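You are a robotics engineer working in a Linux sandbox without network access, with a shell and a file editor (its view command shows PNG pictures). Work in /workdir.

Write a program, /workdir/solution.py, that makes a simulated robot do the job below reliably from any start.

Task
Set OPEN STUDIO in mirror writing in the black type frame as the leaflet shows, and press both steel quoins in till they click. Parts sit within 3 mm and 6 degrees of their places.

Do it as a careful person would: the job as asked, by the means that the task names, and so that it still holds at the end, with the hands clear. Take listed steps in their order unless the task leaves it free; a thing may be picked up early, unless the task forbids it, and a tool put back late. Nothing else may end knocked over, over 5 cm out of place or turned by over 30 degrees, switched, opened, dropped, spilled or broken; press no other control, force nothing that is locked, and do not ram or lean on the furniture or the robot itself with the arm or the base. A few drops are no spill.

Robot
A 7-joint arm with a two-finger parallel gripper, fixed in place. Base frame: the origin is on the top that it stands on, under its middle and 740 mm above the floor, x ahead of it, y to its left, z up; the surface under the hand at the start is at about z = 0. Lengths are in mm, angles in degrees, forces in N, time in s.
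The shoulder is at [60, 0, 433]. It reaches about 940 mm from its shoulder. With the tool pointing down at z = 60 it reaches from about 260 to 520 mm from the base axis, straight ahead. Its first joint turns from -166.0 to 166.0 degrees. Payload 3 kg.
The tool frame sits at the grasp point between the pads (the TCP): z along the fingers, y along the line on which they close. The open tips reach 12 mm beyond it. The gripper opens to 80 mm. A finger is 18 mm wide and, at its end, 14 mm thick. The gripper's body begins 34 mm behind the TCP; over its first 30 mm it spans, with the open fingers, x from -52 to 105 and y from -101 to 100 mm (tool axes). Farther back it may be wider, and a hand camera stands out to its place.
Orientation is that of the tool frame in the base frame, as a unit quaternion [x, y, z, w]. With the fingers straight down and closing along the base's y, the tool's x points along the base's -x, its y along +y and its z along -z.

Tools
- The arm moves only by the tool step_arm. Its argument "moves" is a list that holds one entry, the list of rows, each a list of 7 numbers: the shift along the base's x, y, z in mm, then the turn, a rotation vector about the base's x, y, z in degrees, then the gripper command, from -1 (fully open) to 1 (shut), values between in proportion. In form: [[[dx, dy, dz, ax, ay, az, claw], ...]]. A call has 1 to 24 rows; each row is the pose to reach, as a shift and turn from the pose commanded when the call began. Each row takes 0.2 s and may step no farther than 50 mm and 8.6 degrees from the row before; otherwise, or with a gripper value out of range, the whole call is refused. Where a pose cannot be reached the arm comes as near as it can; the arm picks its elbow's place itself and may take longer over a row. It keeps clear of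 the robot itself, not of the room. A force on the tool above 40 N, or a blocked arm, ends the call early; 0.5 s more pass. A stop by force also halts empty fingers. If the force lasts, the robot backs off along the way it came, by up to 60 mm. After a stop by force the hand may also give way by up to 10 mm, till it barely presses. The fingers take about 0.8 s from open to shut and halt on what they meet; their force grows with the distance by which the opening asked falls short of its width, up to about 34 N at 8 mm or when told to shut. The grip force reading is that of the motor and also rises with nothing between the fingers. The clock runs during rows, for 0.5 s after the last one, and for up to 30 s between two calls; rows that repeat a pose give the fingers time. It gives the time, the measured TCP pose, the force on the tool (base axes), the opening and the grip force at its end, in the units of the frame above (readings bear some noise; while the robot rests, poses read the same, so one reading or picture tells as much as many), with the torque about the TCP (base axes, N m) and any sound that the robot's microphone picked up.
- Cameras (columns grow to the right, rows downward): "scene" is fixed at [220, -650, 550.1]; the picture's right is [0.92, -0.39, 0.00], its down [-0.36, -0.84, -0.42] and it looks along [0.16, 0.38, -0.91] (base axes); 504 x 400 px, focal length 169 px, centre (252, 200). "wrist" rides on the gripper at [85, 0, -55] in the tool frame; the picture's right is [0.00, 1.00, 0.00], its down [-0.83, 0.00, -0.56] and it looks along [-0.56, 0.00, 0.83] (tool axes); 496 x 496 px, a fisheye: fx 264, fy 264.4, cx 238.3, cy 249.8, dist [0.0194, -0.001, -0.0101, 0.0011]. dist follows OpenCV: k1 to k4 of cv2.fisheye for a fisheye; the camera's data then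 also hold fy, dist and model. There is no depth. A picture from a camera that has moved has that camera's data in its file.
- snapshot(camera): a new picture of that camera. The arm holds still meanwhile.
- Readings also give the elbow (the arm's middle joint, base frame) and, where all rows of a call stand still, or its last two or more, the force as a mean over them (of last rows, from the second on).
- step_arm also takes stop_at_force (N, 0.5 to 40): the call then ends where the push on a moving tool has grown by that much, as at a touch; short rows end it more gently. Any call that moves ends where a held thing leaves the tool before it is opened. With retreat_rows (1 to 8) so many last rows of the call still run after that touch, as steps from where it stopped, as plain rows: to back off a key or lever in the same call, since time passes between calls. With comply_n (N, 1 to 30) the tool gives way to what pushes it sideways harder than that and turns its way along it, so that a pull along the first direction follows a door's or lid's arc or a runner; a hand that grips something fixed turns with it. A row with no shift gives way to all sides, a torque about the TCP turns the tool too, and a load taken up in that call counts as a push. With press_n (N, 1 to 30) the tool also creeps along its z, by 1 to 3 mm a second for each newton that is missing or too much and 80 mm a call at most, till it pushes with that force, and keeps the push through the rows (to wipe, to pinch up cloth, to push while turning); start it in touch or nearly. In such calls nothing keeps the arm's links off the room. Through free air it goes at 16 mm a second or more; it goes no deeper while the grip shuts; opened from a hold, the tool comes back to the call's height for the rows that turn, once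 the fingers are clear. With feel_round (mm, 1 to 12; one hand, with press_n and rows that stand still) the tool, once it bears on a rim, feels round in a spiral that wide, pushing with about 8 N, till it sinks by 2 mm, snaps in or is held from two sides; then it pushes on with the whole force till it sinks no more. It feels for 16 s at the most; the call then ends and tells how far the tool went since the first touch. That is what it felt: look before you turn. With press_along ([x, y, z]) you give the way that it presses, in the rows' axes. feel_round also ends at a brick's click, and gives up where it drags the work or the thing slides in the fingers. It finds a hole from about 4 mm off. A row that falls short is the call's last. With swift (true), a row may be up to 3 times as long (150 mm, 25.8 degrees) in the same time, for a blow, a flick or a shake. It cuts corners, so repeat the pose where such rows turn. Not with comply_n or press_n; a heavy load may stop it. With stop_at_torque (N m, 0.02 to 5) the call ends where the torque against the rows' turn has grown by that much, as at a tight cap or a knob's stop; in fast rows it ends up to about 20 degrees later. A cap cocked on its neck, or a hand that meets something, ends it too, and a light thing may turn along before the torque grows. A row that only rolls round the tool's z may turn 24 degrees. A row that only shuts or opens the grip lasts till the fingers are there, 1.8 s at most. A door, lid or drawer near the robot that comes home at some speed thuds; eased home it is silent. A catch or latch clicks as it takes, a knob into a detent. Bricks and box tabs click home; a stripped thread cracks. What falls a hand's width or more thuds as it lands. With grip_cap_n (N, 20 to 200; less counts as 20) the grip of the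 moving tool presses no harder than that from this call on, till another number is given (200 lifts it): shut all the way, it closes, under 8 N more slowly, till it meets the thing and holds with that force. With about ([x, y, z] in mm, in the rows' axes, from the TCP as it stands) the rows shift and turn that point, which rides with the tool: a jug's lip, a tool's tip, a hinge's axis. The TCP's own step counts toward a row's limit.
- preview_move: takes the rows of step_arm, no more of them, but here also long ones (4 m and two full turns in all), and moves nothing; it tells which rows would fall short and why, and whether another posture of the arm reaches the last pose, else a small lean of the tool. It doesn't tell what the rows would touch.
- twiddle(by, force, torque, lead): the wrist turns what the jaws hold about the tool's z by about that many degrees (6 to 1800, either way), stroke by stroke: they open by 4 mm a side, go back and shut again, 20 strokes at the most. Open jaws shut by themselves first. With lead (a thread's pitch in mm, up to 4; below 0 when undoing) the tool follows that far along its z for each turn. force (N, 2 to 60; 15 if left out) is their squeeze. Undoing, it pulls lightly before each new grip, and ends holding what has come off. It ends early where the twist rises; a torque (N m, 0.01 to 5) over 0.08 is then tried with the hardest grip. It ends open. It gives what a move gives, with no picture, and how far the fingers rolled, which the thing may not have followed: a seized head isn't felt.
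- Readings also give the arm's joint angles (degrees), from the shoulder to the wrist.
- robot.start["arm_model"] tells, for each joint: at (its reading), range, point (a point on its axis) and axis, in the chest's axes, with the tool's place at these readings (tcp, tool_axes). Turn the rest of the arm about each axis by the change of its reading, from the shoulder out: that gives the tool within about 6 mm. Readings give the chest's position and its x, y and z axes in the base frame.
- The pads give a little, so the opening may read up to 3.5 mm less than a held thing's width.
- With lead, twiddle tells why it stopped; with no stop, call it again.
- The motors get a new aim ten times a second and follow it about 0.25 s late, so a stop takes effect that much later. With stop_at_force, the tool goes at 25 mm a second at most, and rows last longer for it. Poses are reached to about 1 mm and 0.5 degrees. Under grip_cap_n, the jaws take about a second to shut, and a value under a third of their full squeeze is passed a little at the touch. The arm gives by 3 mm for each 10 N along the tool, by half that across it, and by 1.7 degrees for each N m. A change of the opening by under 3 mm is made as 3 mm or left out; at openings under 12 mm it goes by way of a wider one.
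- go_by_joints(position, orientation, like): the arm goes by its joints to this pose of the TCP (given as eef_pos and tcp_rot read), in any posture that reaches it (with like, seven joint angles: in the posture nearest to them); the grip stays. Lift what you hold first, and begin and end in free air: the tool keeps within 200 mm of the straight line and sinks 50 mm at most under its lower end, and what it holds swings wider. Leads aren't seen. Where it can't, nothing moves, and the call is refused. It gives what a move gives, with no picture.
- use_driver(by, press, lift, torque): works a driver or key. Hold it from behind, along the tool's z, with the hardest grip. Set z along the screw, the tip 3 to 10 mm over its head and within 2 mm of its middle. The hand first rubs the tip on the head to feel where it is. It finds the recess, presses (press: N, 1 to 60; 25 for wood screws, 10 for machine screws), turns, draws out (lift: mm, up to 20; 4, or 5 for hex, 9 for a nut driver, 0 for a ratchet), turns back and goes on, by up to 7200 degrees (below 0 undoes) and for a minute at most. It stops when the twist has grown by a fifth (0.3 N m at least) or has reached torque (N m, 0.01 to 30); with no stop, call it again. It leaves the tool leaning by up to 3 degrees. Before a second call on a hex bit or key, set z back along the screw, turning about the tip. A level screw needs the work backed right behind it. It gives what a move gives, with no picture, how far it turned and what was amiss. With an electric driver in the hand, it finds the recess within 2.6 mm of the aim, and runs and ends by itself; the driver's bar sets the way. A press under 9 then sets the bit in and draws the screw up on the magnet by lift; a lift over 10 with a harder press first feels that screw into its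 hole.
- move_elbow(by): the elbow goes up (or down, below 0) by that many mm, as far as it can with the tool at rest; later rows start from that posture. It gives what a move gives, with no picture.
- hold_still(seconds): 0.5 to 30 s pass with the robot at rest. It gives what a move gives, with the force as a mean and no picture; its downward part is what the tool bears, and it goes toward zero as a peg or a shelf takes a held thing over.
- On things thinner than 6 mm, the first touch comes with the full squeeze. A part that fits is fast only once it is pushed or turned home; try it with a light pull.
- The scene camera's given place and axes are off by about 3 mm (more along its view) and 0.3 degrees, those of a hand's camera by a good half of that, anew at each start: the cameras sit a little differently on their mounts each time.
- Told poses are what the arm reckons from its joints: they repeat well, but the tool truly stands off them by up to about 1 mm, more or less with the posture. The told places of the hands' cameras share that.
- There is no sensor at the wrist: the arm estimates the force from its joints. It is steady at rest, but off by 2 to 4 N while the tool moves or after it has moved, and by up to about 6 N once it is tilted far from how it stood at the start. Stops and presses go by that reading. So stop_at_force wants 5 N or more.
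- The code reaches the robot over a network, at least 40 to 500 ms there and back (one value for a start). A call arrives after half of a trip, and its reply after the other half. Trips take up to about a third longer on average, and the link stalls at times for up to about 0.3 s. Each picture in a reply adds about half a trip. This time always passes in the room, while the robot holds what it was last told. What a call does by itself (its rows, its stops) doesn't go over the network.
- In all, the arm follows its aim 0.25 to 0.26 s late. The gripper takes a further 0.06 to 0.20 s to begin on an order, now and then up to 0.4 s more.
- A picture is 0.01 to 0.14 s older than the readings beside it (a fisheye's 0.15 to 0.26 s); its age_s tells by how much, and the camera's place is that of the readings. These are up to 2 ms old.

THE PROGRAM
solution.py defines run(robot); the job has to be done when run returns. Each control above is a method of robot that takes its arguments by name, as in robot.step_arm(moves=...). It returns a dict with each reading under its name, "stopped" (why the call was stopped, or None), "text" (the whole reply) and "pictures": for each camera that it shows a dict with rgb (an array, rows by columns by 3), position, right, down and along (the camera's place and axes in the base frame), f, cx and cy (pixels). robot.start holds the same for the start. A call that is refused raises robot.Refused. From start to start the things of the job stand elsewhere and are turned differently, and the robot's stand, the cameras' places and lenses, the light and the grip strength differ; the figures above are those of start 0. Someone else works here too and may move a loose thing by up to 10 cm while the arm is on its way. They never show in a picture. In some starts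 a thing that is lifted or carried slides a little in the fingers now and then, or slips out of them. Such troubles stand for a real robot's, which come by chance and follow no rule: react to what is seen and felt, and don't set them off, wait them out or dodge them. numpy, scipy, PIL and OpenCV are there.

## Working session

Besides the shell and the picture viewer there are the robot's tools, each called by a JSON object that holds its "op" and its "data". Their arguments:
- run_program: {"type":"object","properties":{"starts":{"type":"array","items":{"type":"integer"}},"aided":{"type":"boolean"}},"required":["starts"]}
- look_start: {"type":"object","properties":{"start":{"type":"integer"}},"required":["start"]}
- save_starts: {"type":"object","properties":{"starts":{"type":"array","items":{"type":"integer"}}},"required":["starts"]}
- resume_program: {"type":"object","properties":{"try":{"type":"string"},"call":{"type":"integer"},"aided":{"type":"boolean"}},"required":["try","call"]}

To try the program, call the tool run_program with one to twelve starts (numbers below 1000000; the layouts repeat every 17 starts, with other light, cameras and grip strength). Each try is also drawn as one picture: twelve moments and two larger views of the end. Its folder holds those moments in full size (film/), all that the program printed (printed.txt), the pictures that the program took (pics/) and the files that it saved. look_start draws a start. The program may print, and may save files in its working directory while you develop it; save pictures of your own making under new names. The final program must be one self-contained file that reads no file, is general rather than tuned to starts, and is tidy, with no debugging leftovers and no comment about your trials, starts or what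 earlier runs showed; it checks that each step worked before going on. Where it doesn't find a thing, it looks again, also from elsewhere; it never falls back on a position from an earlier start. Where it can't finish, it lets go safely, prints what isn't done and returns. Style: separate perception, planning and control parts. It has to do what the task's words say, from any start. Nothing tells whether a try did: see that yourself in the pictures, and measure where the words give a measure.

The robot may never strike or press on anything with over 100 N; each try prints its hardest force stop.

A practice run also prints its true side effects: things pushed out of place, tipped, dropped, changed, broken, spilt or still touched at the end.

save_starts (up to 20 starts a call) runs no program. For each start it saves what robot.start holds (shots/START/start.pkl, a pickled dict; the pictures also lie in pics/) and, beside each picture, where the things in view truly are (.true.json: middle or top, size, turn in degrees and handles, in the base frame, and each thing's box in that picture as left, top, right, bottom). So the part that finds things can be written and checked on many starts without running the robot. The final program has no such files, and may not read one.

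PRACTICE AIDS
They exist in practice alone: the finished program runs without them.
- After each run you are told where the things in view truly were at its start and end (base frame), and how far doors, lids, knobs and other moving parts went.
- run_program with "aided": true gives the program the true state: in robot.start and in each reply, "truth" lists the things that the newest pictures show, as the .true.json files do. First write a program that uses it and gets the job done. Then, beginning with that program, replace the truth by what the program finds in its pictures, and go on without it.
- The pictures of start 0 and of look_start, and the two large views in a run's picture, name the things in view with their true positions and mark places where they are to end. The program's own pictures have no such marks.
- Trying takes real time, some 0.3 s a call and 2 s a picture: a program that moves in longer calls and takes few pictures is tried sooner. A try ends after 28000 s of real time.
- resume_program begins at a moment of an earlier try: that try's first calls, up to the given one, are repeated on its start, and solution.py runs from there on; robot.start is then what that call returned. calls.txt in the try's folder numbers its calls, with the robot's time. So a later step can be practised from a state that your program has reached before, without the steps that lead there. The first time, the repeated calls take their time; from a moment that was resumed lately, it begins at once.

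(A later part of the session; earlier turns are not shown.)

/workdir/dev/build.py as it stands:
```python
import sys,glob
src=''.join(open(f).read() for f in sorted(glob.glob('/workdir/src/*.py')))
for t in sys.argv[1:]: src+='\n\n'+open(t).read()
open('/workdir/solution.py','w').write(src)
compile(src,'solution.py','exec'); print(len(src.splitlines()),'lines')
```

{"op": "run_program", "data": {"starts": [320,745,456,124,119,118,151,400,147,403], "aided": true}}

```text
start 320: the program ran to its end; ended at 104 s after 45 calls; force stops 0; side effects: none; picture: runs/049_start320/film.png
truly, at the start (base frame, mm): type frame middle [99.0, 534.0, 9.0], turned 44.0 degrees; leaf block middle [-25.0, 421.0, 17.0], turned 45.0 degrees; letter o block middle [-81.0, 364.0, 17.0], turned 44.0 degrees; letter p block middle [-6.0, 317.0, 17.0], turned 0.0 degrees; letter e block middle [-81.0, 477.0, 17.0], turned 49.0 degrees; letter n block middle [-138.0, 421.0, 17.0], turned 40.0 degrees; leaf block middle [290.0, 615.0, 17.0], turned 45.0 degrees; letter s block middle [32.0, 364.0, 17.0], turned 49.0 degrees; letter t block middle [-138.0, 308.0, 17.0], turned 41.0 degrees; letter u block middle [423.0, 629.0, 12.0], turned -67.0 degrees; letter d block middle [-194.0, 364.0, 17.0], turned 46.0 degrees; letter i block middle [-81.0, 251.0, 17.0], turned 40.0 degrees; letter o block middle [404.0, 730.0, 17.0], turned 163.0 degrees; narrow spacer bar middle [290.0, 707.0, 13.0], turned 45.0 degrees; wide spacer bar middle [255.0, 742.0, 13.0], turned 45.0 degrees; spring quoin middle [177.0, 742.0, 14.0], turned 45.0 degrees
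truly, at the end (base frame, mm): type frame middle [99.0, 534.0, 9.0], turned 44.0 degrees; leaf block middle [-25.0, 421.0, 17.0], turned 45.0 degrees; letter p block middle [-6.0, 317.0, 17.0], turned 0.0 degrees; letter e block middle [-81.0, 477.0, 17.0], turned 49.0 degrees; letter n block middle [-138.0, 421.0, 17.0], turned 40.0 degrees; leaf block middle [290.0, 615.0, 17.0], turned 45.0 degrees; letter s block middle [32.0, 364.0, 17.0], turned 49.0 degrees; letter u block middle [423.0, 629.0, 12.0], turned -67.0 degrees; letter d block middle [-194.0, 364.0, 17.0], turned 46.0 degrees; letter i block middle [-81.0, 251.0, 17.0], turned 40.0 degrees; letter o block middle [404.0, 730.0, 17.0], turned 163.0 degrees; narrow spacer bar middle [290.0, 707.0, 13.0], turned 45.0 degrees; wide spacer bar middle [255.0, 742.0, 13.0], turned 45.0 degrees; spring quoin middle [177.0, 742.0, 14.0], turned 45.0 degrees; spring quoin middle [241.0, 806.0, 14.0], turned 45.0 degrees; spacer tray middle [290.0, 735.0, 6.0], turned 45.0 degrees
Not done: leaf, O, P, E, N, leaf, narrow spacer, S, T, U, D, I, O, wide spacer, quoin, quoin

start 745: the program ran to its end; ended at 96 s after 41 calls; force stops 0; side effects: none; picture: runs/049_start745/film.png
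truly, at the start (base frame, mm): type frame middle [99.0, 534.0, 9.0], turned 44.0 degrees; leaf block middle [-25.0, 421.0, 17.0], turned 45.0 degrees; letter o block middle [-81.0, 364.0, 17.0], turned 44.0 degrees; letter p block middle [-6.0, 317.0, 17.0], turned 0.0 degrees; letter e block middle [-81.0, 477.0, 17.0], turned 49.0 degrees; letter n block middle [-138.0, 421.0, 17.0], turned 40.0 degrees; leaf block middle [290.0, 615.0, 17.0], turned 45.0 degrees; letter s block middle [32.0, 364.0, 17.0], turned 49.0 degrees; letter t block middle [-138.0, 308.0, 17.0], turned 41.0 degrees; letter u block middle [423.0, 629.0, 12.0], turned -67.0 degrees; letter d block middle [-194.0, 364.0, 17.0], turned 46.0 degrees; letter i block middle [-81.0, 251.0, 17.0], turned 40.0 degrees; letter o block middle [404.0, 730.0, 17.0], turned 163.0 degrees; narrow spacer bar middle [290.0, 707.0, 13.0], turned 45.0 degrees; wide spacer bar middle [255.0, 742.0, 13.0], turned 45.0 degrees; spring quoin middle [177.0, 742.0, 14.0], turned 45.0 degrees
truly, at the end (base frame, mm): type frame middle [99.0, 534.0, 9.0], turned 44.0 degrees; leaf block middle [-25.0, 421.0, 17.0], turned 45.0 degrees; letter o block middle [-81.0, 364.0, 17.0], turned 44.0 degrees; letter p block middle [-6.0, 317.0, 17.0], turned 0.0 degrees; letter e block middle [-81.0, 477.0, 17.0], turned 49.0 degrees; letter n block middle [-138.0, 421.0, 17.0], turned 40.0 degrees; leaf block middle [290.0, 615.0, 17.0], turned 45.0 degrees; letter s block middle [32.0, 364.0, 17.0], turned 49.0 degrees; letter u block middle [423.0, 629.0, 12.0], turned -67.0 degrees; letter d block middle [-194.0, 364.0, 17.0], turned 46.0 degrees; letter i block middle [-81.0, 251.0, 17.0], turned 40.0 degrees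; letter o block middle [404.0, 730.0, 17.0], turned 163.0 degrees; narrow spacer bar middle [290.0, 707.0, 13.0], turned 45.0 degrees; wide spacer bar middle [255.0, 742.0, 13.0], turned 45.0 degrees; spring quoin middle [177.0, 742.0, 14.0], turned 45.0 degrees; spring quoin middle [241.0, 806.0, 14.0], turned 45.0 degrees
Not done: leaf, O, P, E, N, leaf, narrow spacer, S, T, U, D, I, O, wide spacer, quoin, quoin

start 456: the program ran to its end; ended at 145 s after 69 calls; force stops 0; side effects: none; picture: runs/049_start456/film.png
truly, at the start (base frame, mm): type frame middle [99.0, 534.0, 9.0], turned 44.0 degrees; leaf block middle [-25.0, 421.0, 17.0], turned 45.0 degrees; letter o block middle [-81.0, 364.0, 17.0], turned 44.0 degrees; letter p block middle [-6.0, 317.0, 17.0], turned 0.0 degrees; letter e block middle [-81.0, 477.0, 17.0], turned 49.0 degrees; letter n block middle [-138.0, 421.0, 17.0], turned 40.0 degrees; leaf block middle [290.0, 615.0, 17.0], turned 45.0 degrees; letter s block middle [32.0, 364.0, 17.0], turned 49.0 degrees; letter t block middle [-138.0, 308.0, 17.0], turned 41.0 degrees; letter u block middle [423.0, 629.0, 12.0], turned -67.0 degrees; letter d block middle [-194.0, 364.0, 17.0], turned 46.0 degrees; letter i block middle [-81.0, 251.0, 17.0], turned 40.0 degrees; letter o block middle [404.0, 730.0, 17.0], turned 163.0 degrees; narrow spacer bar middle [290.0, 707.0, 13.0], turned 45.0 degrees; wide spacer bar middle [255.0, 742.0, 13.0], turned 45.0 degrees; spring quoin middle [177.0, 742.0, 14.0], turned 45.0 degrees
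truly, at the end (base frame, mm): type frame middle [99.0, 534.0, 9.0], turned 44.0 degrees; leaf block middle [-25.0, 421.0, 17.0], turned 45.0 degrees; letter o block middle [-81.0, 364.0, 17.0], turned 44.0 degrees; letter p block middle [-6.0, 317.0, 17.0], turned 0.0 degrees; letter e block middle [-81.0, 477.0, 17.0], turned 49.0 degrees; letter n block middle [-138.0, 421.0, 17.0], turned 40.0 degrees; leaf block middle [290.0, 615.0, 17.0], turned 45.0 degrees; letter s block middle [32.0, 364.0, 17.0], turned 49.0 degrees; letter t block middle [-138.0, 308.0, 17.0], turned 41.0 degrees; letter u block middle [423.0, 629.0, 12.0], turned -67.0 degrees; letter d block middle [-194.0, 364.0, 17.0], turned 46.0 degrees; letter i block middle [-81.0, 251.0, 17.0], turned 40.0 degrees; letter o block middle [404.0, 730.0, 17.0], turned 163.0 degrees; narrow spacer bar middle [290.0, 707.0, 13.0], turned 45.0 degrees; wide spacer bar middle [255.0, 742.0, 13.0], turned 45.0 degrees; spring quoin middle [177.0, 742.0, 14.0], turned 45.0 degrees
Not done: leaf, O, P, E, N, leaf, narrow spacer, S, T, U, D, I, O, wide spacer, quoin, quoin

start 124: the program ran to its end; ended at 87 s after 43 calls; force stops 0; side effects: none; picture: runs/049_start124/film.png
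truly, at the start (base frame, mm): type frame middle [366.0, -448.0, 9.0], turned -87.0 degrees; leaf block middle [315.0, -280.0, 17.0], turned -90.0 degrees; letter o block middle [315.0, -200.0, 17.0], turned -91.0 degrees; letter p block middle [235.0, -200.0, 17.0], turned -94.0 degrees; letter e block middle [395.0, -280.0, 17.0], turned -86.0 degrees; letter n block middle [395.0, -200.0, 17.0], turned -95.0 degrees; leaf block middle [232.0, -647.0, 17.0], turned -89.0 degrees; letter s block middle [235.0, -280.0, 17.0], turned -86.0 degrees; letter t block middle [315.0, -120.0, 17.0], turned -94.0 degrees; letter u block middle [233.0, -707.0, 17.0], turned -88.0 degrees; letter d block middle [395.0, -120.0, 17.0], turned -89.0 degrees; letter i block middle [215.0, -154.0, 17.0], turned 53.0 degrees; letter o block middle [145.0, -747.0, 12.0], turned -86.0 degrees; narrow spacer bar middle [299.0, -710.0, 13.0], turned -89.0 degrees; wide spacer bar middle [349.0, -709.0, 13.0], turned -89.0 degrees; spring quoin middle [402.0, -652.0, 14.0], turned -89.0 degrees
truly, at the end (base frame, mm): type frame middle [366.0, -448.0, 9.0], turned -87.0 degrees; letter e block middle [395.0, -280.0, 17.0], turned -86.0 degrees; letter n block middle [395.0, -200.0, 17.0], turned -95.0 degrees; leaf block middle [232.0, -647.0, 17.0], turned -89.0 degrees; letter u block middle [233.0, -707.0, 17.0], turned -88.0 degrees; letter d block middle [395.0, -120.0, 17.0], turned -89.0 degrees; letter o block middle [145.0, -747.0, 12.0], turned -86.0 degrees; narrow spacer bar middle [299.0, -710.0, 13.0], turned -89.0 degrees; wide spacer bar middle [349.0, -709.0, 13.0], turned -89.0 degrees; spring quoin middle [402.0, -652.0, 14.0], turned -89.0 degrees; spring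 quoin middle [404.0, -742.0, 14.0], turned -89.0 degrees; spacer tray middle [319.0, -730.0, 6.0], turned -89.0 degrees; yellow t-shirt middle [553.0, -871.0, 32.0], its own corners (two of the hem, then the upper outer ends) [[474.0, -875.0, 1.0], [546.0, -867.0, 1.0], [602.0, -969.0, 1.0], [498.0, -794.0, 1.0]], the middle of its top edge [637.0, -893.0, 5.0], 21% lying open
Not done: leaf, O, P, E, N, leaf, narrow spacer, S, T, U, D, I, O, wide spacer, quoin, quoin

start 119: the program ran to its end; ended at 176 s after 72 calls; force stops 0; side effects: none; picture: runs/049_start119/film.png
truly, at the start (base frame, mm): type frame middle [311.0, -456.0, 9.0], turned -89.0 degrees; leaf block middle [321.0, -280.0, 17.0], turned -90.0 degrees; letter o block middle [321.0, -200.0, 17.0], turned -91.0 degrees; letter p block middle [241.0, -201.0, 17.0], turned -94.0 degrees; letter e block middle [401.0, -280.0, 17.0], turned -86.0 degrees; letter n block middle [401.0, -200.0, 17.0], turned -95.0 degrees; leaf block middle [230.0, -640.0, 17.0], turned -90.0 degrees; letter s block middle [241.0, -281.0, 17.0], turned -86.0 degrees; letter t block middle [321.0, -120.0, 17.0], turned -94.0 degrees; letter u block middle [105.0, -710.0, 12.0], turned 114.0 degrees; letter d block middle [401.0, -120.0, 17.0], turned -89.0 degrees; letter i block middle [165.0, -210.0, 12.0], turned 157.0 degrees; letter o block middle [230.0, -760.0, 17.0], turned -91.0 degrees; narrow spacer bar middle [295.0, -705.0, 13.0], turned -90.0 degrees; wide spacer bar middle [345.0, -705.0, 13.0], turned -90.0 degrees; spring quoin middle [400.0, -650.0, 14.0], turned -90.0 degrees
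truly, at the end (base frame, mm): type frame middle [311.0, -456.0, 9.0], turned -89.0 degrees; leaf block middle [321.0, -280.0, 17.0], turned -90.0 degrees; letter o block middle [321.0, -200.0, 17.0], turned -91.0 degrees; letter p block middle [241.0, -201.0, 17.0], turned -94.0 degrees; letter e block middle [401.0, -280.0, 17.0], turned -86.0 degrees; letter n block middle [401.0, -200.0, 17.0], turned -95.0 degrees; leaf block middle [230.0, -640.0, 17.0], turned -90.0 degrees; letter s block middle [241.0, -281.0, 17.0], turned -86.0 degrees; letter t block middle [321.0, -120.0, 17.0], turned -94.0 degrees; letter u block middle [105.0, -710.0, 12.0], turned 114.0 degrees; letter d block middle [401.0, -120.0, 17.0], turned -89.0 degrees; letter i block middle [165.0, -210.0, 12.0], turned 157.0 degrees; letter o block middle [230.0, -760.0, 17.0], turned -91.0 degrees; narrow spacer bar middle [295.0, -705.0, 13.0], turned -90.0 degrees; wide spacer bar middle [345.0, -705.0, 13.0], turned -90.0 degrees; spring quoin middle [400.0, -650.0, 14.0], turned -90.0 degrees
Not done: leaf, O, P, E, N, leaf, narrow spacer, S, T, U, D, I, O, wide spacer, quoin, quoin

start 118: the program ran to its end; ended at 91 s after 36 calls; force stops 0; side effects: none; picture: runs/049_start118/film.png
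truly, at the start (base frame, mm): type frame middle [525.0, -119.0, 9.0], turned 108.0 degrees; leaf block middle [421.0, 25.0, 17.0], turned -45.0 degrees; letter o block middle [364.0, 81.0, 17.0], turned -46.0 degrees; letter p block middle [308.0, 25.0, 17.0], turned -49.0 degrees; letter e block middle [477.0, 82.0, 17.0], turned -41.0 degrees; letter n block middle [421.0, 138.0, 17.0], turned -50.0 degrees; leaf block middle [615.0, -290.0, 17.0], turned -45.0 degrees; letter s block middle [364.0, -32.0, 17.0], turned -41.0 degrees; letter t block middle [308.0, 138.0, 17.0], turned -49.0 degrees; letter u block middle [564.0, -444.0, 12.0], turned -150.0 degrees; letter d block middle [364.0, 195.0, 17.0], turned -44.0 degrees; letter i block middle [240.0, 59.0, 17.0], turned -165.0 degrees; letter o block middle [692.0, -326.0, 17.0], turned -129.0 degrees; narrow spacer bar middle [707.0, -290.0, 13.0], turned -45.0 degrees; wide spacer bar middle [743.0, -254.0, 13.0], turned -45.0 degrees; spring quoin middle [743.0, -176.0, 14.0], turned -45.0 degrees
truly, at the end (base frame, mm): type frame middle [525.0, -119.0, 9.0], turned 108.0 degrees; leaf block middle [421.0, 25.0, 17.0], turned -45.0 degrees; letter o block middle [364.0, 81.0, 17.0], turned -46.0 degrees; letter p block middle [308.0, 25.0, 17.0], turned -49.0 degrees; letter e block middle [477.0, 82.0, 17.0], turned -41.0 degrees; letter n block middle [421.0, 138.0, 17.0], turned -50.0 degrees; leaf block middle [615.0, -290.0, 17.0], turned -45.0 degrees; letter s block middle [364.0, -32.0, 17.0], turned -41.0 degrees; letter t block middle [308.0, 138.0, 17.0], turned -49.0 degrees; letter u block middle [564.0, -444.0, 12.0], turned -150.0 degrees; letter d block middle [364.0, 195.0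, 17.0], turned -44.0 degrees; letter i block middle [240.0, 59.0, 17.0], turned -165.0 degrees; letter o block middle [692.0, -326.0, 17.0], turned -129.0 degrees; narrow spacer bar middle [707.0, -290.0, 13.0], turned -45.0 degrees; wide spacer bar middle [743.0, -254.0, 13.0], turned -45.0 degrees; spring quoin middle [743.0, -176.0, 14.0], turned -45.0 degrees
Not done: leaf, O, P, E, N, leaf, narrow spacer, S, T, U, D, I, O, wide spacer, quoin, quoin

start 151: the program ran to its end; ended at 91 s after 43 calls; force stops 0; side effects: none; picture: runs/049_start151/film.png
truly, at the start (base frame, mm): type frame middle [330.0, -83.0, 9.0], turned -88.0 degrees; leaf block middle [315.0, 120.0, 17.0], turned -90.0 degrees; letter o block middle [315.0, 200.0, 17.0], turned -91.0 degrees; letter p block middle [242.0, 234.0, 17.0], turned -79.0 degrees; letter e block middle [395.0, 120.0, 17.0], turned -86.0 degrees; letter n block middle [395.0, 200.0, 17.0], turned -95.0 degrees; leaf block middle [230.0, -240.0, 17.0], turned -90.0 degrees; letter s block middle [235.0, 120.0, 17.0], turned -86.0 degrees; letter t block middle [315.0, 280.0, 17.0], turned -94.0 degrees; letter u block middle [149.0, -314.0, 12.0], turned 75.0 degrees; letter d block middle [395.0, 280.0, 17.0], turned -89.0 degrees; letter i block middle [253.0, 184.0, 17.0], turned 131.0 degrees; letter o block middle [252.0, -422.0, 17.0], turned -158.0 degrees; narrow spacer bar middle [295.0, -305.0, 13.0], turned -90.0 degrees; wide spacer bar middle [345.0, -305.0, 13.0], turned -90.0 degrees; spring quoin middle [400.0, -250.0, 14.0], turned -90.0 degrees
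truly, at the end (base frame, mm): type frame middle [330.0, -83.0, 9.0], turned -88.0 degrees; leaf block middle [315.0, 120.0, 17.0], turned -90.0 degrees; letter o block middle [315.0, 200.0, 17.0], turned -91.0 degrees; letter p block middle [242.0, 234.0, 17.0], turned -79.0 degrees; letter e block middle [395.0, 120.0, 17.0], turned -86.0 degrees; letter n block middle [395.0, 200.0, 17.0], turned -95.0 degrees; leaf block middle [230.0, -240.0, 17.0], turned -90.0 degrees; letter s block middle [235.0, 120.0, 17.0], turned -86.0 degrees; letter t block middle [315.0, 280.0, 17.0], turned -94.0 degrees; letter u block middle [149.0, -314.0, 12.0], turned 75.0 degrees; letter d block middle [395.0, 280.0, 17.0], turned -89.0 degrees; letter i block middle [253.0, 184.0, 17.0], turned 131.0 degrees; letter o block middle [252.0, -422.0, 17.0], turned -158.0 degrees; narrow spacer bar middle [295.0, -305.0, 13.0], turned -90.0 degrees; wide spacer bar middle [345.0, -305.0, 13.0], turned -90.0 degrees; spring quoin middle [400.0, -250.0, 14.0], turned -90.0 degrees
Not done: leaf, O, P, E, N, leaf, narrow spacer, S, T, U, D, I, O, wide spacer, quoin, quoin

start 400: the program ran to its end; ended at 110 s after 45 calls; force stops 0; side effects: none; picture: runs/049_start400/film.png
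truly, at the start (base frame, mm): type frame middle [451.0, -36.0, 9.0], turned 49.0 degrees; leaf block middle [350.0, 96.0, 17.0], turned -45.0 degrees; letter o block middle [293.0, 152.0, 17.0], turned -46.0 degrees; letter p block middle [244.0, 83.0, 17.0], turned 176.0 degrees; letter e block middle [407.0, 152.0, 17.0], turned -41.0 degrees; letter n block middle [350.0, 209.0, 17.0], turned -50.0 degrees; leaf block middle [545.0, -219.0, 17.0], turned -45.0 degrees; letter s block middle [293.0, 39.0, 17.0], turned -41.0 degrees; letter t block middle [237.0, 209.0, 17.0], turned -49.0 degrees; letter u block middle [526.0, -339.0, 12.0], turned 21.0 degrees; letter d block middle [293.0, 265.0, 17.0], turned -44.0 degrees; letter i block middle [211.0, 140.0, 17.0], turned 26.0 degrees; letter o block middle [660.0, -307.0, 17.0], turned -97.0 degrees; narrow spacer bar middle [636.0, -219.0, 13.0], turned -45.0 degrees; wide spacer bar middle [672.0, -184.0, 13.0], turned -45.0 degrees; spring quoin middle [672.0, -106.0, 14.0], turned -45.0 degrees
truly, at the end (base frame, mm): type frame middle [451.0, -36.0, 9.0], turned 49.0 degrees; leaf block middle [350.0, 96.0, 17.0], turned -45.0 degrees; letter o block middle [293.0, 152.0, 17.0], turned -46.0 degrees; letter p block middle [244.0, 83.0, 17.0], turned 176.0 degrees; letter e block middle [407.0, 152.0, 17.0], turned -41.0 degrees; letter n block middle [350.0, 209.0, 17.0], turned -50.0 degrees; leaf block middle [545.0, -219.0, 17.0], turned -45.0 degrees; letter s block middle [293.0, 39.0, 17.0], turned -41.0 degrees; letter t block middle [237.0, 209.0, 17.0], turned -49.0 degrees; letter u block middle [526.0, -339.0, 12.0], turned 21.0 degrees; letter d block middle [293.0, 265.0, 17.0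], turned -44.0 degrees; letter i block middle [211.0, 140.0, 17.0], turned 26.0 degrees; letter o block middle [660.0, -307.0, 17.0], turned -97.0 degrees; narrow spacer bar middle [636.0, -219.0, 13.0], turned -45.0 degrees; wide spacer bar middle [672.0, -184.0, 13.0], turned -45.0 degrees; spring quoin middle [672.0, -106.0, 14.0], turned -45.0 degrees
Not done: leaf, O, P, E, N, leaf, narrow spacer, S, T, U, D, I, O, wide spacer, quoin, quoin

start 147: the program ran to its end; ended at 92 s after 76 calls; force stops 0; side effects: none; picture: runs/049_start147/film.png
truly, at the start (base frame, mm): type frame middle [274.0, 197.0, 9.0], turned 60.0 degrees; leaf block middle [138.0, 308.0, 17.0], turned -45.0 degrees; letter o block middle [81.0, 364.0, 17.0], turned -46.0 degrees; letter p block middle [25.0, 308.0, 17.0], turned -49.0 degrees; letter e block middle [194.0, 364.0, 17.0], turned -41.0 degrees; letter n block middle [138.0, 421.0, 17.0], turned -50.0 degrees; leaf block middle [332.0, -7.0, 17.0], turned -45.0 degrees; letter s block middle [81.0, 251.0, 17.0], turned -41.0 degrees; letter t block middle [25.0, 421.0, 17.0], turned -49.0 degrees; letter u block middle [313.0, -113.0, 12.0], turned -71.0 degrees; letter d block middle [81.0, 477.0, 17.0], turned -44.0 degrees; letter i block middle [-37.0, 339.0, 17.0], turned 24.0 degrees; letter o block middle [459.0, -108.0, 17.0], turned 69.0 degrees; narrow spacer bar middle [424.0, -7.0, 13.0], turned -45.0 degrees; wide spacer bar middle [460.0, 28.0, 13.0], turned -45.0 degrees; spring quoin middle [460.0, 106.0, 14.0], turned -45.0 degrees
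truly, at the end (base frame, mm): type frame middle [274.0, 197.0, 9.0], turned 60.0 degrees; leaf block middle [138.0, 308.0, 17.0], turned -45.0 degrees; letter o block middle [81.0, 364.0, 17.0], turned -46.0 degrees; letter p block middle [25.0, 308.0, 17.0], turned -49.0 degrees; letter e block middle [194.0, 364.0, 17.0], turned -41.0 degrees; letter n block middle [138.0, 421.0, 17.0], turned -50.0 degrees; leaf block middle [332.0, -7.0, 17.0], turned -45.0 degrees; letter s block middle [81.0, 251.0, 17.0], turned -41.0 degrees; letter t block middle [25.0, 421.0, 17.0], turned -49.0 degrees; letter u block middle [313.0, -113.0, 12.0], turned -71.0 degrees; letter d block middle [81.0, 477.0, 17.0], turned -44.0 degrees; letter i block middle [-37.0, 339.0, 17.0], turned 24.0 degrees; letter o block middle [459.0, -108.0, 17.0], turned 69.0 degrees; narrow spacer bar middle [424.0, -7.0, 13.0], turned -45.0 degrees; wide spacer bar middle [460.0, 28.0, 13.0], turned -45.0 degrees; spring quoin middle [460.0, 106.0, 14.0], turned -45.0 degrees
Not done: leaf, O, P, E, N, leaf, narrow spacer, S, T, U, D, I, O, wide spacer, quoin, quoin

start 403: the program ran to its end; ended at 90 s after 39 calls; force stops 0; side effects: none; picture: runs/049_start403/film.png
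truly, at the start (base frame, mm): type frame middle [458.0, -45.0, 9.0], turned 35.0 degrees; leaf block middle [357.0, 92.0, 17.0], turned -49.0 degrees; letter o block middle [304.0, 152.0, 17.0], turned -50.0 degrees; letter p block middle [255.0, 77.0, 17.0], turned -74.0 degrees; letter e block middle [417.0, 145.0, 17.0], turned -45.0 degrees; letter n block middle [364.0, 205.0, 17.0], turned -54.0 degrees; leaf block middle [530.0, -220.0, 17.0], turned -48.0 degrees; letter s block middle [297.0, 40.0, 17.0], turned -45.0 degrees; letter t block middle [251.0, 213.0, 17.0], turned -53.0 degrees; letter u block middle [554.0, -371.0, 12.0], turned -125.0 degrees; letter d block middle [312.0, 265.0, 17.0], turned -48.0 degrees; letter i block middle [200.0, 168.0, 17.0], turned -77.0 degrees; letter o block middle [638.0, -340.0, 17.0], turned -132.0 degrees; narrow spacer bar middle [622.0, -225.0, 13.0], turned -48.0 degrees; wide spacer bar middle [659.0, -192.0, 13.0], turned -48.0 degrees; spring quoin middle [664.0, -115.0, 14.0], turned -48.0 degrees
truly, at the end (base frame, mm): type frame middle [458.0, -45.0, 9.0], turned 35.0 degrees; leaf block middle [357.0, 92.0, 17.0], turned -49.0 degrees; letter o block middle [304.0, 152.0, 17.0], turned -50.0 degrees; letter p block middle [255.0, 77.0, 17.0], turned -74.0 degrees; letter e block middle [417.0, 145.0, 17.0], turned -45.0 degrees; letter n block middle [364.0, 205.0, 17.0], turned -54.0 degrees; leaf block middle [530.0, -220.0, 17.0], turned -48.0 degrees; letter s block middle [297.0, 40.0, 17.0], turned -45.0 degrees; letter t block middle [251.0, 213.0, 17.0], turned -53.0 degrees; letter u block middle [554.0, -371.0, 12.0], turned -125.0 degrees; letter d block middle [312.0, 265.0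, 17.0], turned -48.0 degrees; letter i block middle [200.0, 168.0, 17.0], turned -77.0 degrees; letter o block middle [638.0, -340.0, 17.0], turned -132.0 degrees; narrow spacer bar middle [622.0, -225.0, 13.0], turned -48.0 degrees; wide spacer bar middle [659.0, -192.0, 13.0], turned -48.0 degrees; spring quoin middle [664.0, -115.0, 14.0], turned -48.0 degrees
Not done: leaf, O, P, E, N, leaf, narrow spacer, S, T, U, D, I, O, wide spacer, quoin, quoin
```

```bash
cd /workdir; python3 dev/build.py; N=$(ls -d runs/*_start403 | tail -1 | cut -c6-8); for d in runs/${N}_*; do echo == $d; grep -E "TRAYS|SURVEYED|TROUBLE|CRASH|unhook|mount|leaflet" $d/dev.txt | cut -c1-150 | head -12; done
```

```text
2280 lines
== runs/049_start118
TRAYS 1 False ['(354.0,84.0,0.0|-45.0)', '(726.0,-288.0,0.0|-45.0)']
TRAYS 1 True ['(366.0,78.0,0.0|-45.0)', '(732.0,-288.0,0.0|-45.0)']
   leaflet (668.5,2.3,0.0|-45.2) 1.00
   mount [ 0.08 -1.5   2.92 -0.22 -0.04 -0.04] (525.9,-118.5,0.0|108.0) 0.58 4
SURVEYED [] ['(359.9,81.9,0.0|-45.0)', '(735.0,-292.1,0.0|-44.9)'] (525.9,-118.5,0.0|108.0)
== runs/049_start119
TRAYS 1 False ['(324.0,-186.0,0.0|-90.0)', '(318.0,-714.0,0.0|-90.0)']
TRAYS 1 True None
TRAYS 2 True ['(318.0,-198.0,0.0|-90.0)', '(312.0,-714.0,0.0|-90.0)']
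   leaflet (472.0,-432.6,-0.0|-90.9) 1.00
   mount [ 0.92 -0.34 -2.03  0.05  0.18  0.1 ] (312.3,-454.7,-0.0|-89.2) 0.86 4
SURVEYED ['U'] ['(322.7,-194.1,-0.0|-90.0)', '(316.8,-724.8,-0.0|-90.1)'] (312.3,-454.7,-0.0|-89.2)
== runs/049_start124
TRAYS 1 False ['(318.0,-192.0,0.0|-90.0)', '(318.0,-726.0,0.0|-90.0)']
TRAYS 1 True None
TRAYS 2 True ['(312.0,-198.0,0.0|-90.0)', '(318.0,-726.0,0.0|-90.0)']
   leaflet (471.2,-464.4,0.0|-89.9) 1.00
   mount [ 1.44 -1.56  2.36 -0.06 -0.11 -0.08] (365.4,-448.1,0.0|-86.9) 0.77 4
SURVEYED [] ['(313.5,-197.2,0.0|-90.1)', '(317.3,-731.0,0.0|-88.5)'] (365.4,-448.1,0.0|-86.9)
== runs/049_start147
TRAYS 1 False ['(78.0,372.0,0.0|-45.0)', '(444.0,0.0,0.0|-45.0)']
TRAYS 1 True None
TRAYS 2 True ['(84.0,366.0,0.0|-45.0)', '(456.0,-6.0,0.0|-45.0)']
   leaflet (378.3,287.9,-0.0|-44.9) 0.99
   mount [ 0.6  -1.21 -1.55 -0.09  0.13  0.1 ] (273.3,197.3,-0.0|59.7) 0.91 4
SURVEYED [] ['(80.6,364.2,-0.0|-44.9)', '(453.7,-6.8,-0.0|-44.9)'] (273.3,197.3,-0.0|59.7)
== runs/049_start151
TRAYS 1 False ['(318.0,192.0,0.0|-90.0)', '(312.0,-324.0,0.0|-90.0)']
TRAYS 1 True ['(324.0,186.0,0.0|-90.0)', '(318.0,-324.0,0.0|-90.0)']
   leaflet (466.1,-70.0,0.0|-88.9) 1.00
   mount [ 1.21 -0.3   0.55  0.09  0.14  0.11] (329.5,-82.5,0.0|-88.0) 0.59 4
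SURVEYED [] ['(316.0,201.8,0.0|-90.5)', '(313.2,-325.9,0.0|-90.4)'] (329.5,-82.5,0.0|-88.0)
== runs/049_start320
4  7s unhook -350.2,278.3,400.5 f -0.4,0.3,0.2 w 80.0   
5  11s unhook -438.1,-43.5,399.7 f -1.4,0.3,0.6 w 80.0   
6  16s unhook -36.1,92.2,580.5 f -0.8,0.0,0.3 w 80.0   
7  21s unhook 199.0,382.9,419.4 f -0.6,-0.6,3.6 w 80.0   
8  22s unhook 209.7,412.7,399.9 f -1.7,1.6,0.2 w 80.0   
TRAYS 1 False ['(-90.0,360.0,0.0|45.0)', '(282.0,732.0,0.0|45.0)']
TRAYS 1 True ['(-78.0,360.0,0.0|45.0)', '(288.0,726.0,0.0|45.0)']
   leaflet (-25.8,618.0,0.0|43.8) 1.00
   mount [ 1.28 -0.02  0.51 -0.12 -0.04 -0.02] (97.4,532.7,-0.0|43.8) 0.91 4
SURVEYED [] ['(-82.4,359.5,0.0|45.1)', '(289.7,733.1,0.0|45.2)'] (97.4,532.7,-0.0|43.8)
== runs/049_start400
TRAYS 1 False ['(288.0,162.0,0.0|-45.0)', '(660.0,-204.0,0.0|-45.0)']
TRAYS 1 True None
TRAYS 2 True ['(300.0,144.0,0.0|-45.0)', '(660.0,-222.0,0.0|-45.0)']
   leaflet (603.4,59.8,0.0|-45.3) 1.00
   mount [ 0.77 -0.67  2.18  0.01  0.2   0.1 ] (451.2,-36.1,0.0|49.0) 0.95 4
SURVEYED [] ['(291.7,152.2,0.0|-45.1)', '(665.4,-221.6,0.0|-45.0)'] (451.2,-36.1,0.0|49.0)
== runs/049_start403
TRAYS 1 False ['(300.0,156.0,0.0|-50.0)', '(648.0,-222.0,0.0|-50.0)']
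TRAYS 1 True ['(312.0,150.0,0.0|-50.0)', '(648.0,-228.0,0.0|-50.0)']
   leaflet (592.3,78.3,0.0|-45.4) 0.99
   mount [ 1.54 -1.56  0.46  0.08 -0.14 -0.14] (457.6,-44.5,0.0|34.8) 0.93 4
SURVEYED [] ['(303.7,157.3,0.0|-48.9)', '(650.8,-225.6,0.0|-48.8)'] (457.6,-44.5,0.0|34.8)
== runs/049_start456
TRAYS 1 False ['(-78.0,366.0,0.0|45.0)', '(294.0,738.0,0.0|45.0)']
TRAYS 1 True None
TRAYS 2 True ['(-72.0,366.0,0.0|45.0)', '(294.0,726.0,0.0|45.0)']
   leaflet (-22.8,618.9,-0.0|43.7) 0.99
   mount [-1.26 -0.43 -0.49 -0.27  0.14  0.13] (100.5,533.6,0.0|43.3) 0.86 4
SURVEYED ['I'] ['(-80.9,361.8,-0.0|44.7)', '(293.1,732.2,0.0|44.8)'] (100.5,533.6,0.0|43.3)
== runs/049_start745
TRAYS 1 False ['(-78.0,366.0,0.0|45.0)', '(294.0,738.0,0.0|45.0)']
TRAYS 1 True ['(-78.0,366.0,0.0|45.0)', '(288.0,732.0,0.0|45.0)']
   leaflet (-25.7,620.4,-0.0|43.9) 1.00
   mount [-1.4  -0.53 -1.43 -0.15  0.1   0.09] (99.1,534.5,-0.0|43.6) 0.87 4
SURVEYED [] ['(-82.6,363.0,-0.0|45.0)', '(289.2,735.2,0.0|44.9)'] (99.1,534.5,-0.0|43.6)
```

```bash
cd /workdir; cat src/c_bench.py
```

```text
# ======================================================================================
# Perception: what is known about the bench
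# ======================================================================================

@dataclass(eq=False)
class Part:
    kind: str
    pose: np.ndarray
    quality: float = 1.0
    seated: bool = False   # at its place, where only a clear shift counts
    failed: tuple = ()     # holds in which it could not be taken or set down

    def body(self):
        return solid(self.kind).at(self.pose)


class Bench:
    """Where the trays, the leaflet, the frame and the loose parts were last seen. `looks` counts
    for each of some `spots` how often it was in view; the fewer, the more it is worth a look."""

    def __init__(self, trays, leaflet, frame):
        self.trays, self.leaflet, self.frame = trays, leaflet, frame
        self.parts, self.last_seen = [], {}
        grid = product(range(-480, 481, 40), range(-280, 121, 40), [TYPE_HEIGHT])
        spots = apply(between(trays), list(grid))
        self.spots = spots[~STAND.grown(10).hide(np.array([0, 0, 3000]), spots)]
        off_tray = [abs(apply(inverse(tray), self.spots)[:, :2]).max(1) for tray in trays]
        self.looks = np.min(off_tray, 0) / 300

    def in_frame(self, point):
        return (abs(apply(inverse(self.frame), point)[:2]) < FRAME_INNER).all()

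    def floor(self, point):
        """The height of the surface under a point."""
        if self.in_frame(point):
            return BED
        on_tray = any((abs(apply(inverse(t), point)[:2]) < TRAY_HALF).all() for t in self.trays)
        return TRAY_FLOOR if on_tray else 0.0

    def bodies(self, without=None):
        return sum((part.body() for part in self.parts if part is not without), Boxes())

    def furniture(self):
        return STAND + BACKGROUND.at(self.leaflet)

    def obstacles(self, without=None):
        return (STAND.grown(4) + BACKGROUND.at(self.leaflet) + TABLE + TRAY_BODY.at(self.trays)
                + FRAME_BODY.at(self.frame) + self.bodies(without))

    def surroundings(self):
        """All that stands around the frame."""
        loose = [part.body() for part in self.parts if not self.in_frame(part.pose[:3, 3])]
        return sum(loose, STAND.grown(4) + BACKGROUND.at(self.leaflet) + TRAY_BODY.at(self.trays))

    def missing(self):
        return list(STOCK - Counter(part.kind for part in self.parts))

    def move_frame(self, pose):
        """Take a new pose of the frame; what lies in it goes along."""
        for part in self.parts:
            if self.in_frame(part.pose[:3, 3]):
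                part.pose = pose @ inverse(self.frame) @ part.pose
        self.frame = pose

    def track_frame(self, view):
        """Refit the frame in a close view. Gives False if the view shows that it is not there."""
        hiders = self.furniture() + self.bodies()
        fit = fit_pose([view], frame_shape, self.frame, ON_TABLE, hiders)
        if fit.support > 0.5:
            self.move_frame(fit.pose)
        return max(fit.support, fit.agreeing) > 0.5 or fit.seen < 0.25

    def track_trays(self, view):
        """Take a new pose for a tray that a view clearly shows to have moved."""
        hiders = self.furniture() + self.bodies()
        for index, tray in enumerate(self.trays):
            fit = fit_tray(view, tray, hiders)
            if fit.support > 0.85 and fit.seen > 0.5 and distance(fit.pose, tray) > 7:
                self.trays[index] = fit.pose

    def judge(self, view, kind, guess, hiders, span):
        """A part fitted near a guess, and that fit."""
        fit = fit_part(view, kind, guess, hiders, span)
        pose = make_pose((*fit.pose[:2, 3], guess[2, 3]), yaw_of(fit.pose))
        return Part(kind, pose, fit.support * likeness(view, kind, fit.pose, hiders)), fit

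    def review(self, view, focus=None):
        """Refit the part in focus and those that are close and well in view; look for those
        that are gone. Gives the parts that were where they had been."""
        confirmed, lost = [], []
        fixed = self.furniture() + FRAME_BODY.at(self.frame).grown(-1)
        for part in self.parts:
            slant = distance(part.pose, view.pose) / (view.eye[2] - TYPE_HEIGHT)
            if slant > 1.3 and part is not focus:
                continue
            hiders = fixed + self.bodies(without=part).grown(-1.5)
            seen = edges_in_view(view, part_shape(part.kind), part.pose, hiders)[1]
            if seen < (0.4 if part is focus else 0.6):
                continue
            found, fit = self.judge(view, part.kind, part.pose, hiders, (4, 4, 0))
            if found.quality > 0.35 or (part is focus and fit.support > 0.65):
                if not part.seated or distance(found.pose, part.pose) > 4.5:
                    part.pose, part.seated = found.pose, False
                part.quality = max(found.quality, part.quality)
                confirmed.append(part)
            elif fit.support < 0.65 and seen > 0.6:
                lost.append(part)
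        for part in lost:
            self.forget(part)
        if lost:
            self.discover(view, self.missing())
        return confirmed

    def locate_fallen(self, views, kind):
        """A missing part at any tilt near where it was last seen, or None."""
        hiders = self.furniture() + (FRAME_BODY.at(self.frame) + self.bodies()).grown(-1)
        solids = TABLE + FRAME_WALLS.at(self.frame) + self.bodies()

        def has_room(pose, slack):
            return not solid(kind).grown(-slack).at(pose).overlaps(solids).any()

        finds, point = [], self.last_seen[kind][:3, 3]
        for guesses, refine in ((guess_tilted(views, kind, point), fit_tilted),
                                (guess_toppled(views, kind, point), fit_toppled)):
            for guess in islice((guess for guess in guesses if has_room(guess, 6)), 30):
                fit, alike = refine(views, kind, guess, hiders)
                if fit.seen > 0.5 and has_room(fit.pose, 3):
                    finds.append(Part(kind, fit.pose, fit.support * alike))
        return max((part for part in finds if part.quality > 0.5), default=None,
                   key=lambda part: part.quality)

    def rests(self, pose):
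        """Whether a part at this pose stands on the surface under it."""
        return (pose[2, 2] > np.cos(np.radians(5))
                and abs(pose[2, 3] - self.floor(pose[:3, 3])) < 2.5)

    def settled(self, pose):
        """The upright pose on the surface under a pose."""
        return make_pose((*pose[:2, 3], self.floor(pose[:3, 3])), yaw_of(pose))

    def forget(self, part):
        """Drop a part that is not where it was; unless that is old news, search from there on."""
        self.parts.remove(part)
        if part.kind not in self.last_seen or distance(self.last_seen[part.kind], part.pose) > 20:
            away = np.hypot(*(self.spots - part.pose[:3, 3])[:, :2].T)
            self.looks = np.where(away < 150, away / 150 - 1, self.looks)
        self.last_seen[part.kind] = part.pose

    def next_spot(self):
        """The spot that is most worth a look."""
        index = np.argmin(self.looks)
        self.looks[index] += 1
        return self.spots[index]

    def discover(self, view, kinds):
        """Look for parts of these kinds all over a view; better finds replace worse ones."""
        finds, hiders = [], self.furniture()
        self.looks += np.all([view.shows(self.spots + (x, y, 0), hiders)
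                              for x, y in product((-30, 30), repeat=2)], 0) & (
            np.hypot(*(self.spots - view.eye)[:, :2].T) < view.eye[2])
        for kind, top in guess_parts(view, kinds, hiders):
            point = top[:3, 3]
            for _ in range(2):
                floor = self.floor(point)
                point = view.eye + (top[:3, 3] - view.eye) * (
                    (floor + min(SIZE[kind][2], 21.5) - view.eye[2]) / (top[2, 3] - view.eye[2]))
            for flip in (0, 180) if kind in NEARLY_REVERSIBLE else (0,):
                guess = make_pose((*point[:2], floor), yaw_of(top) + flip)
                span = (24, 7, 0) if kind in SPACERS else (4, 4, 0)
                part, fit = self.judge(view, kind, guess, hiders, span)
                if kind in NEARLY_REVERSIBLE:   # in doubt, it lies the way it did, or the tray does
                    turn = yaw_of(part.pose) - yaw_of(self.last_seen.get(kind, self.trays[0]))
                    part.quality += NEARLY_REVERSIBLE[kind] * (abs(wrap(turn)) < 90)
                if part.quality > 0.55 and fit.seen > 0.8:
                    finds.append(part)
        known, self.parts = self.parts, []
        for part in sorted(known + finds, key=lambda part: -part.quality):
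            core = part.body().grown(-2.5)
            others = self.bodies() + FRAME_WALLS.at(self.frame)
            if part.kind in self.missing() and not core.overlaps(others).any():
                self.parts.append(part)
```

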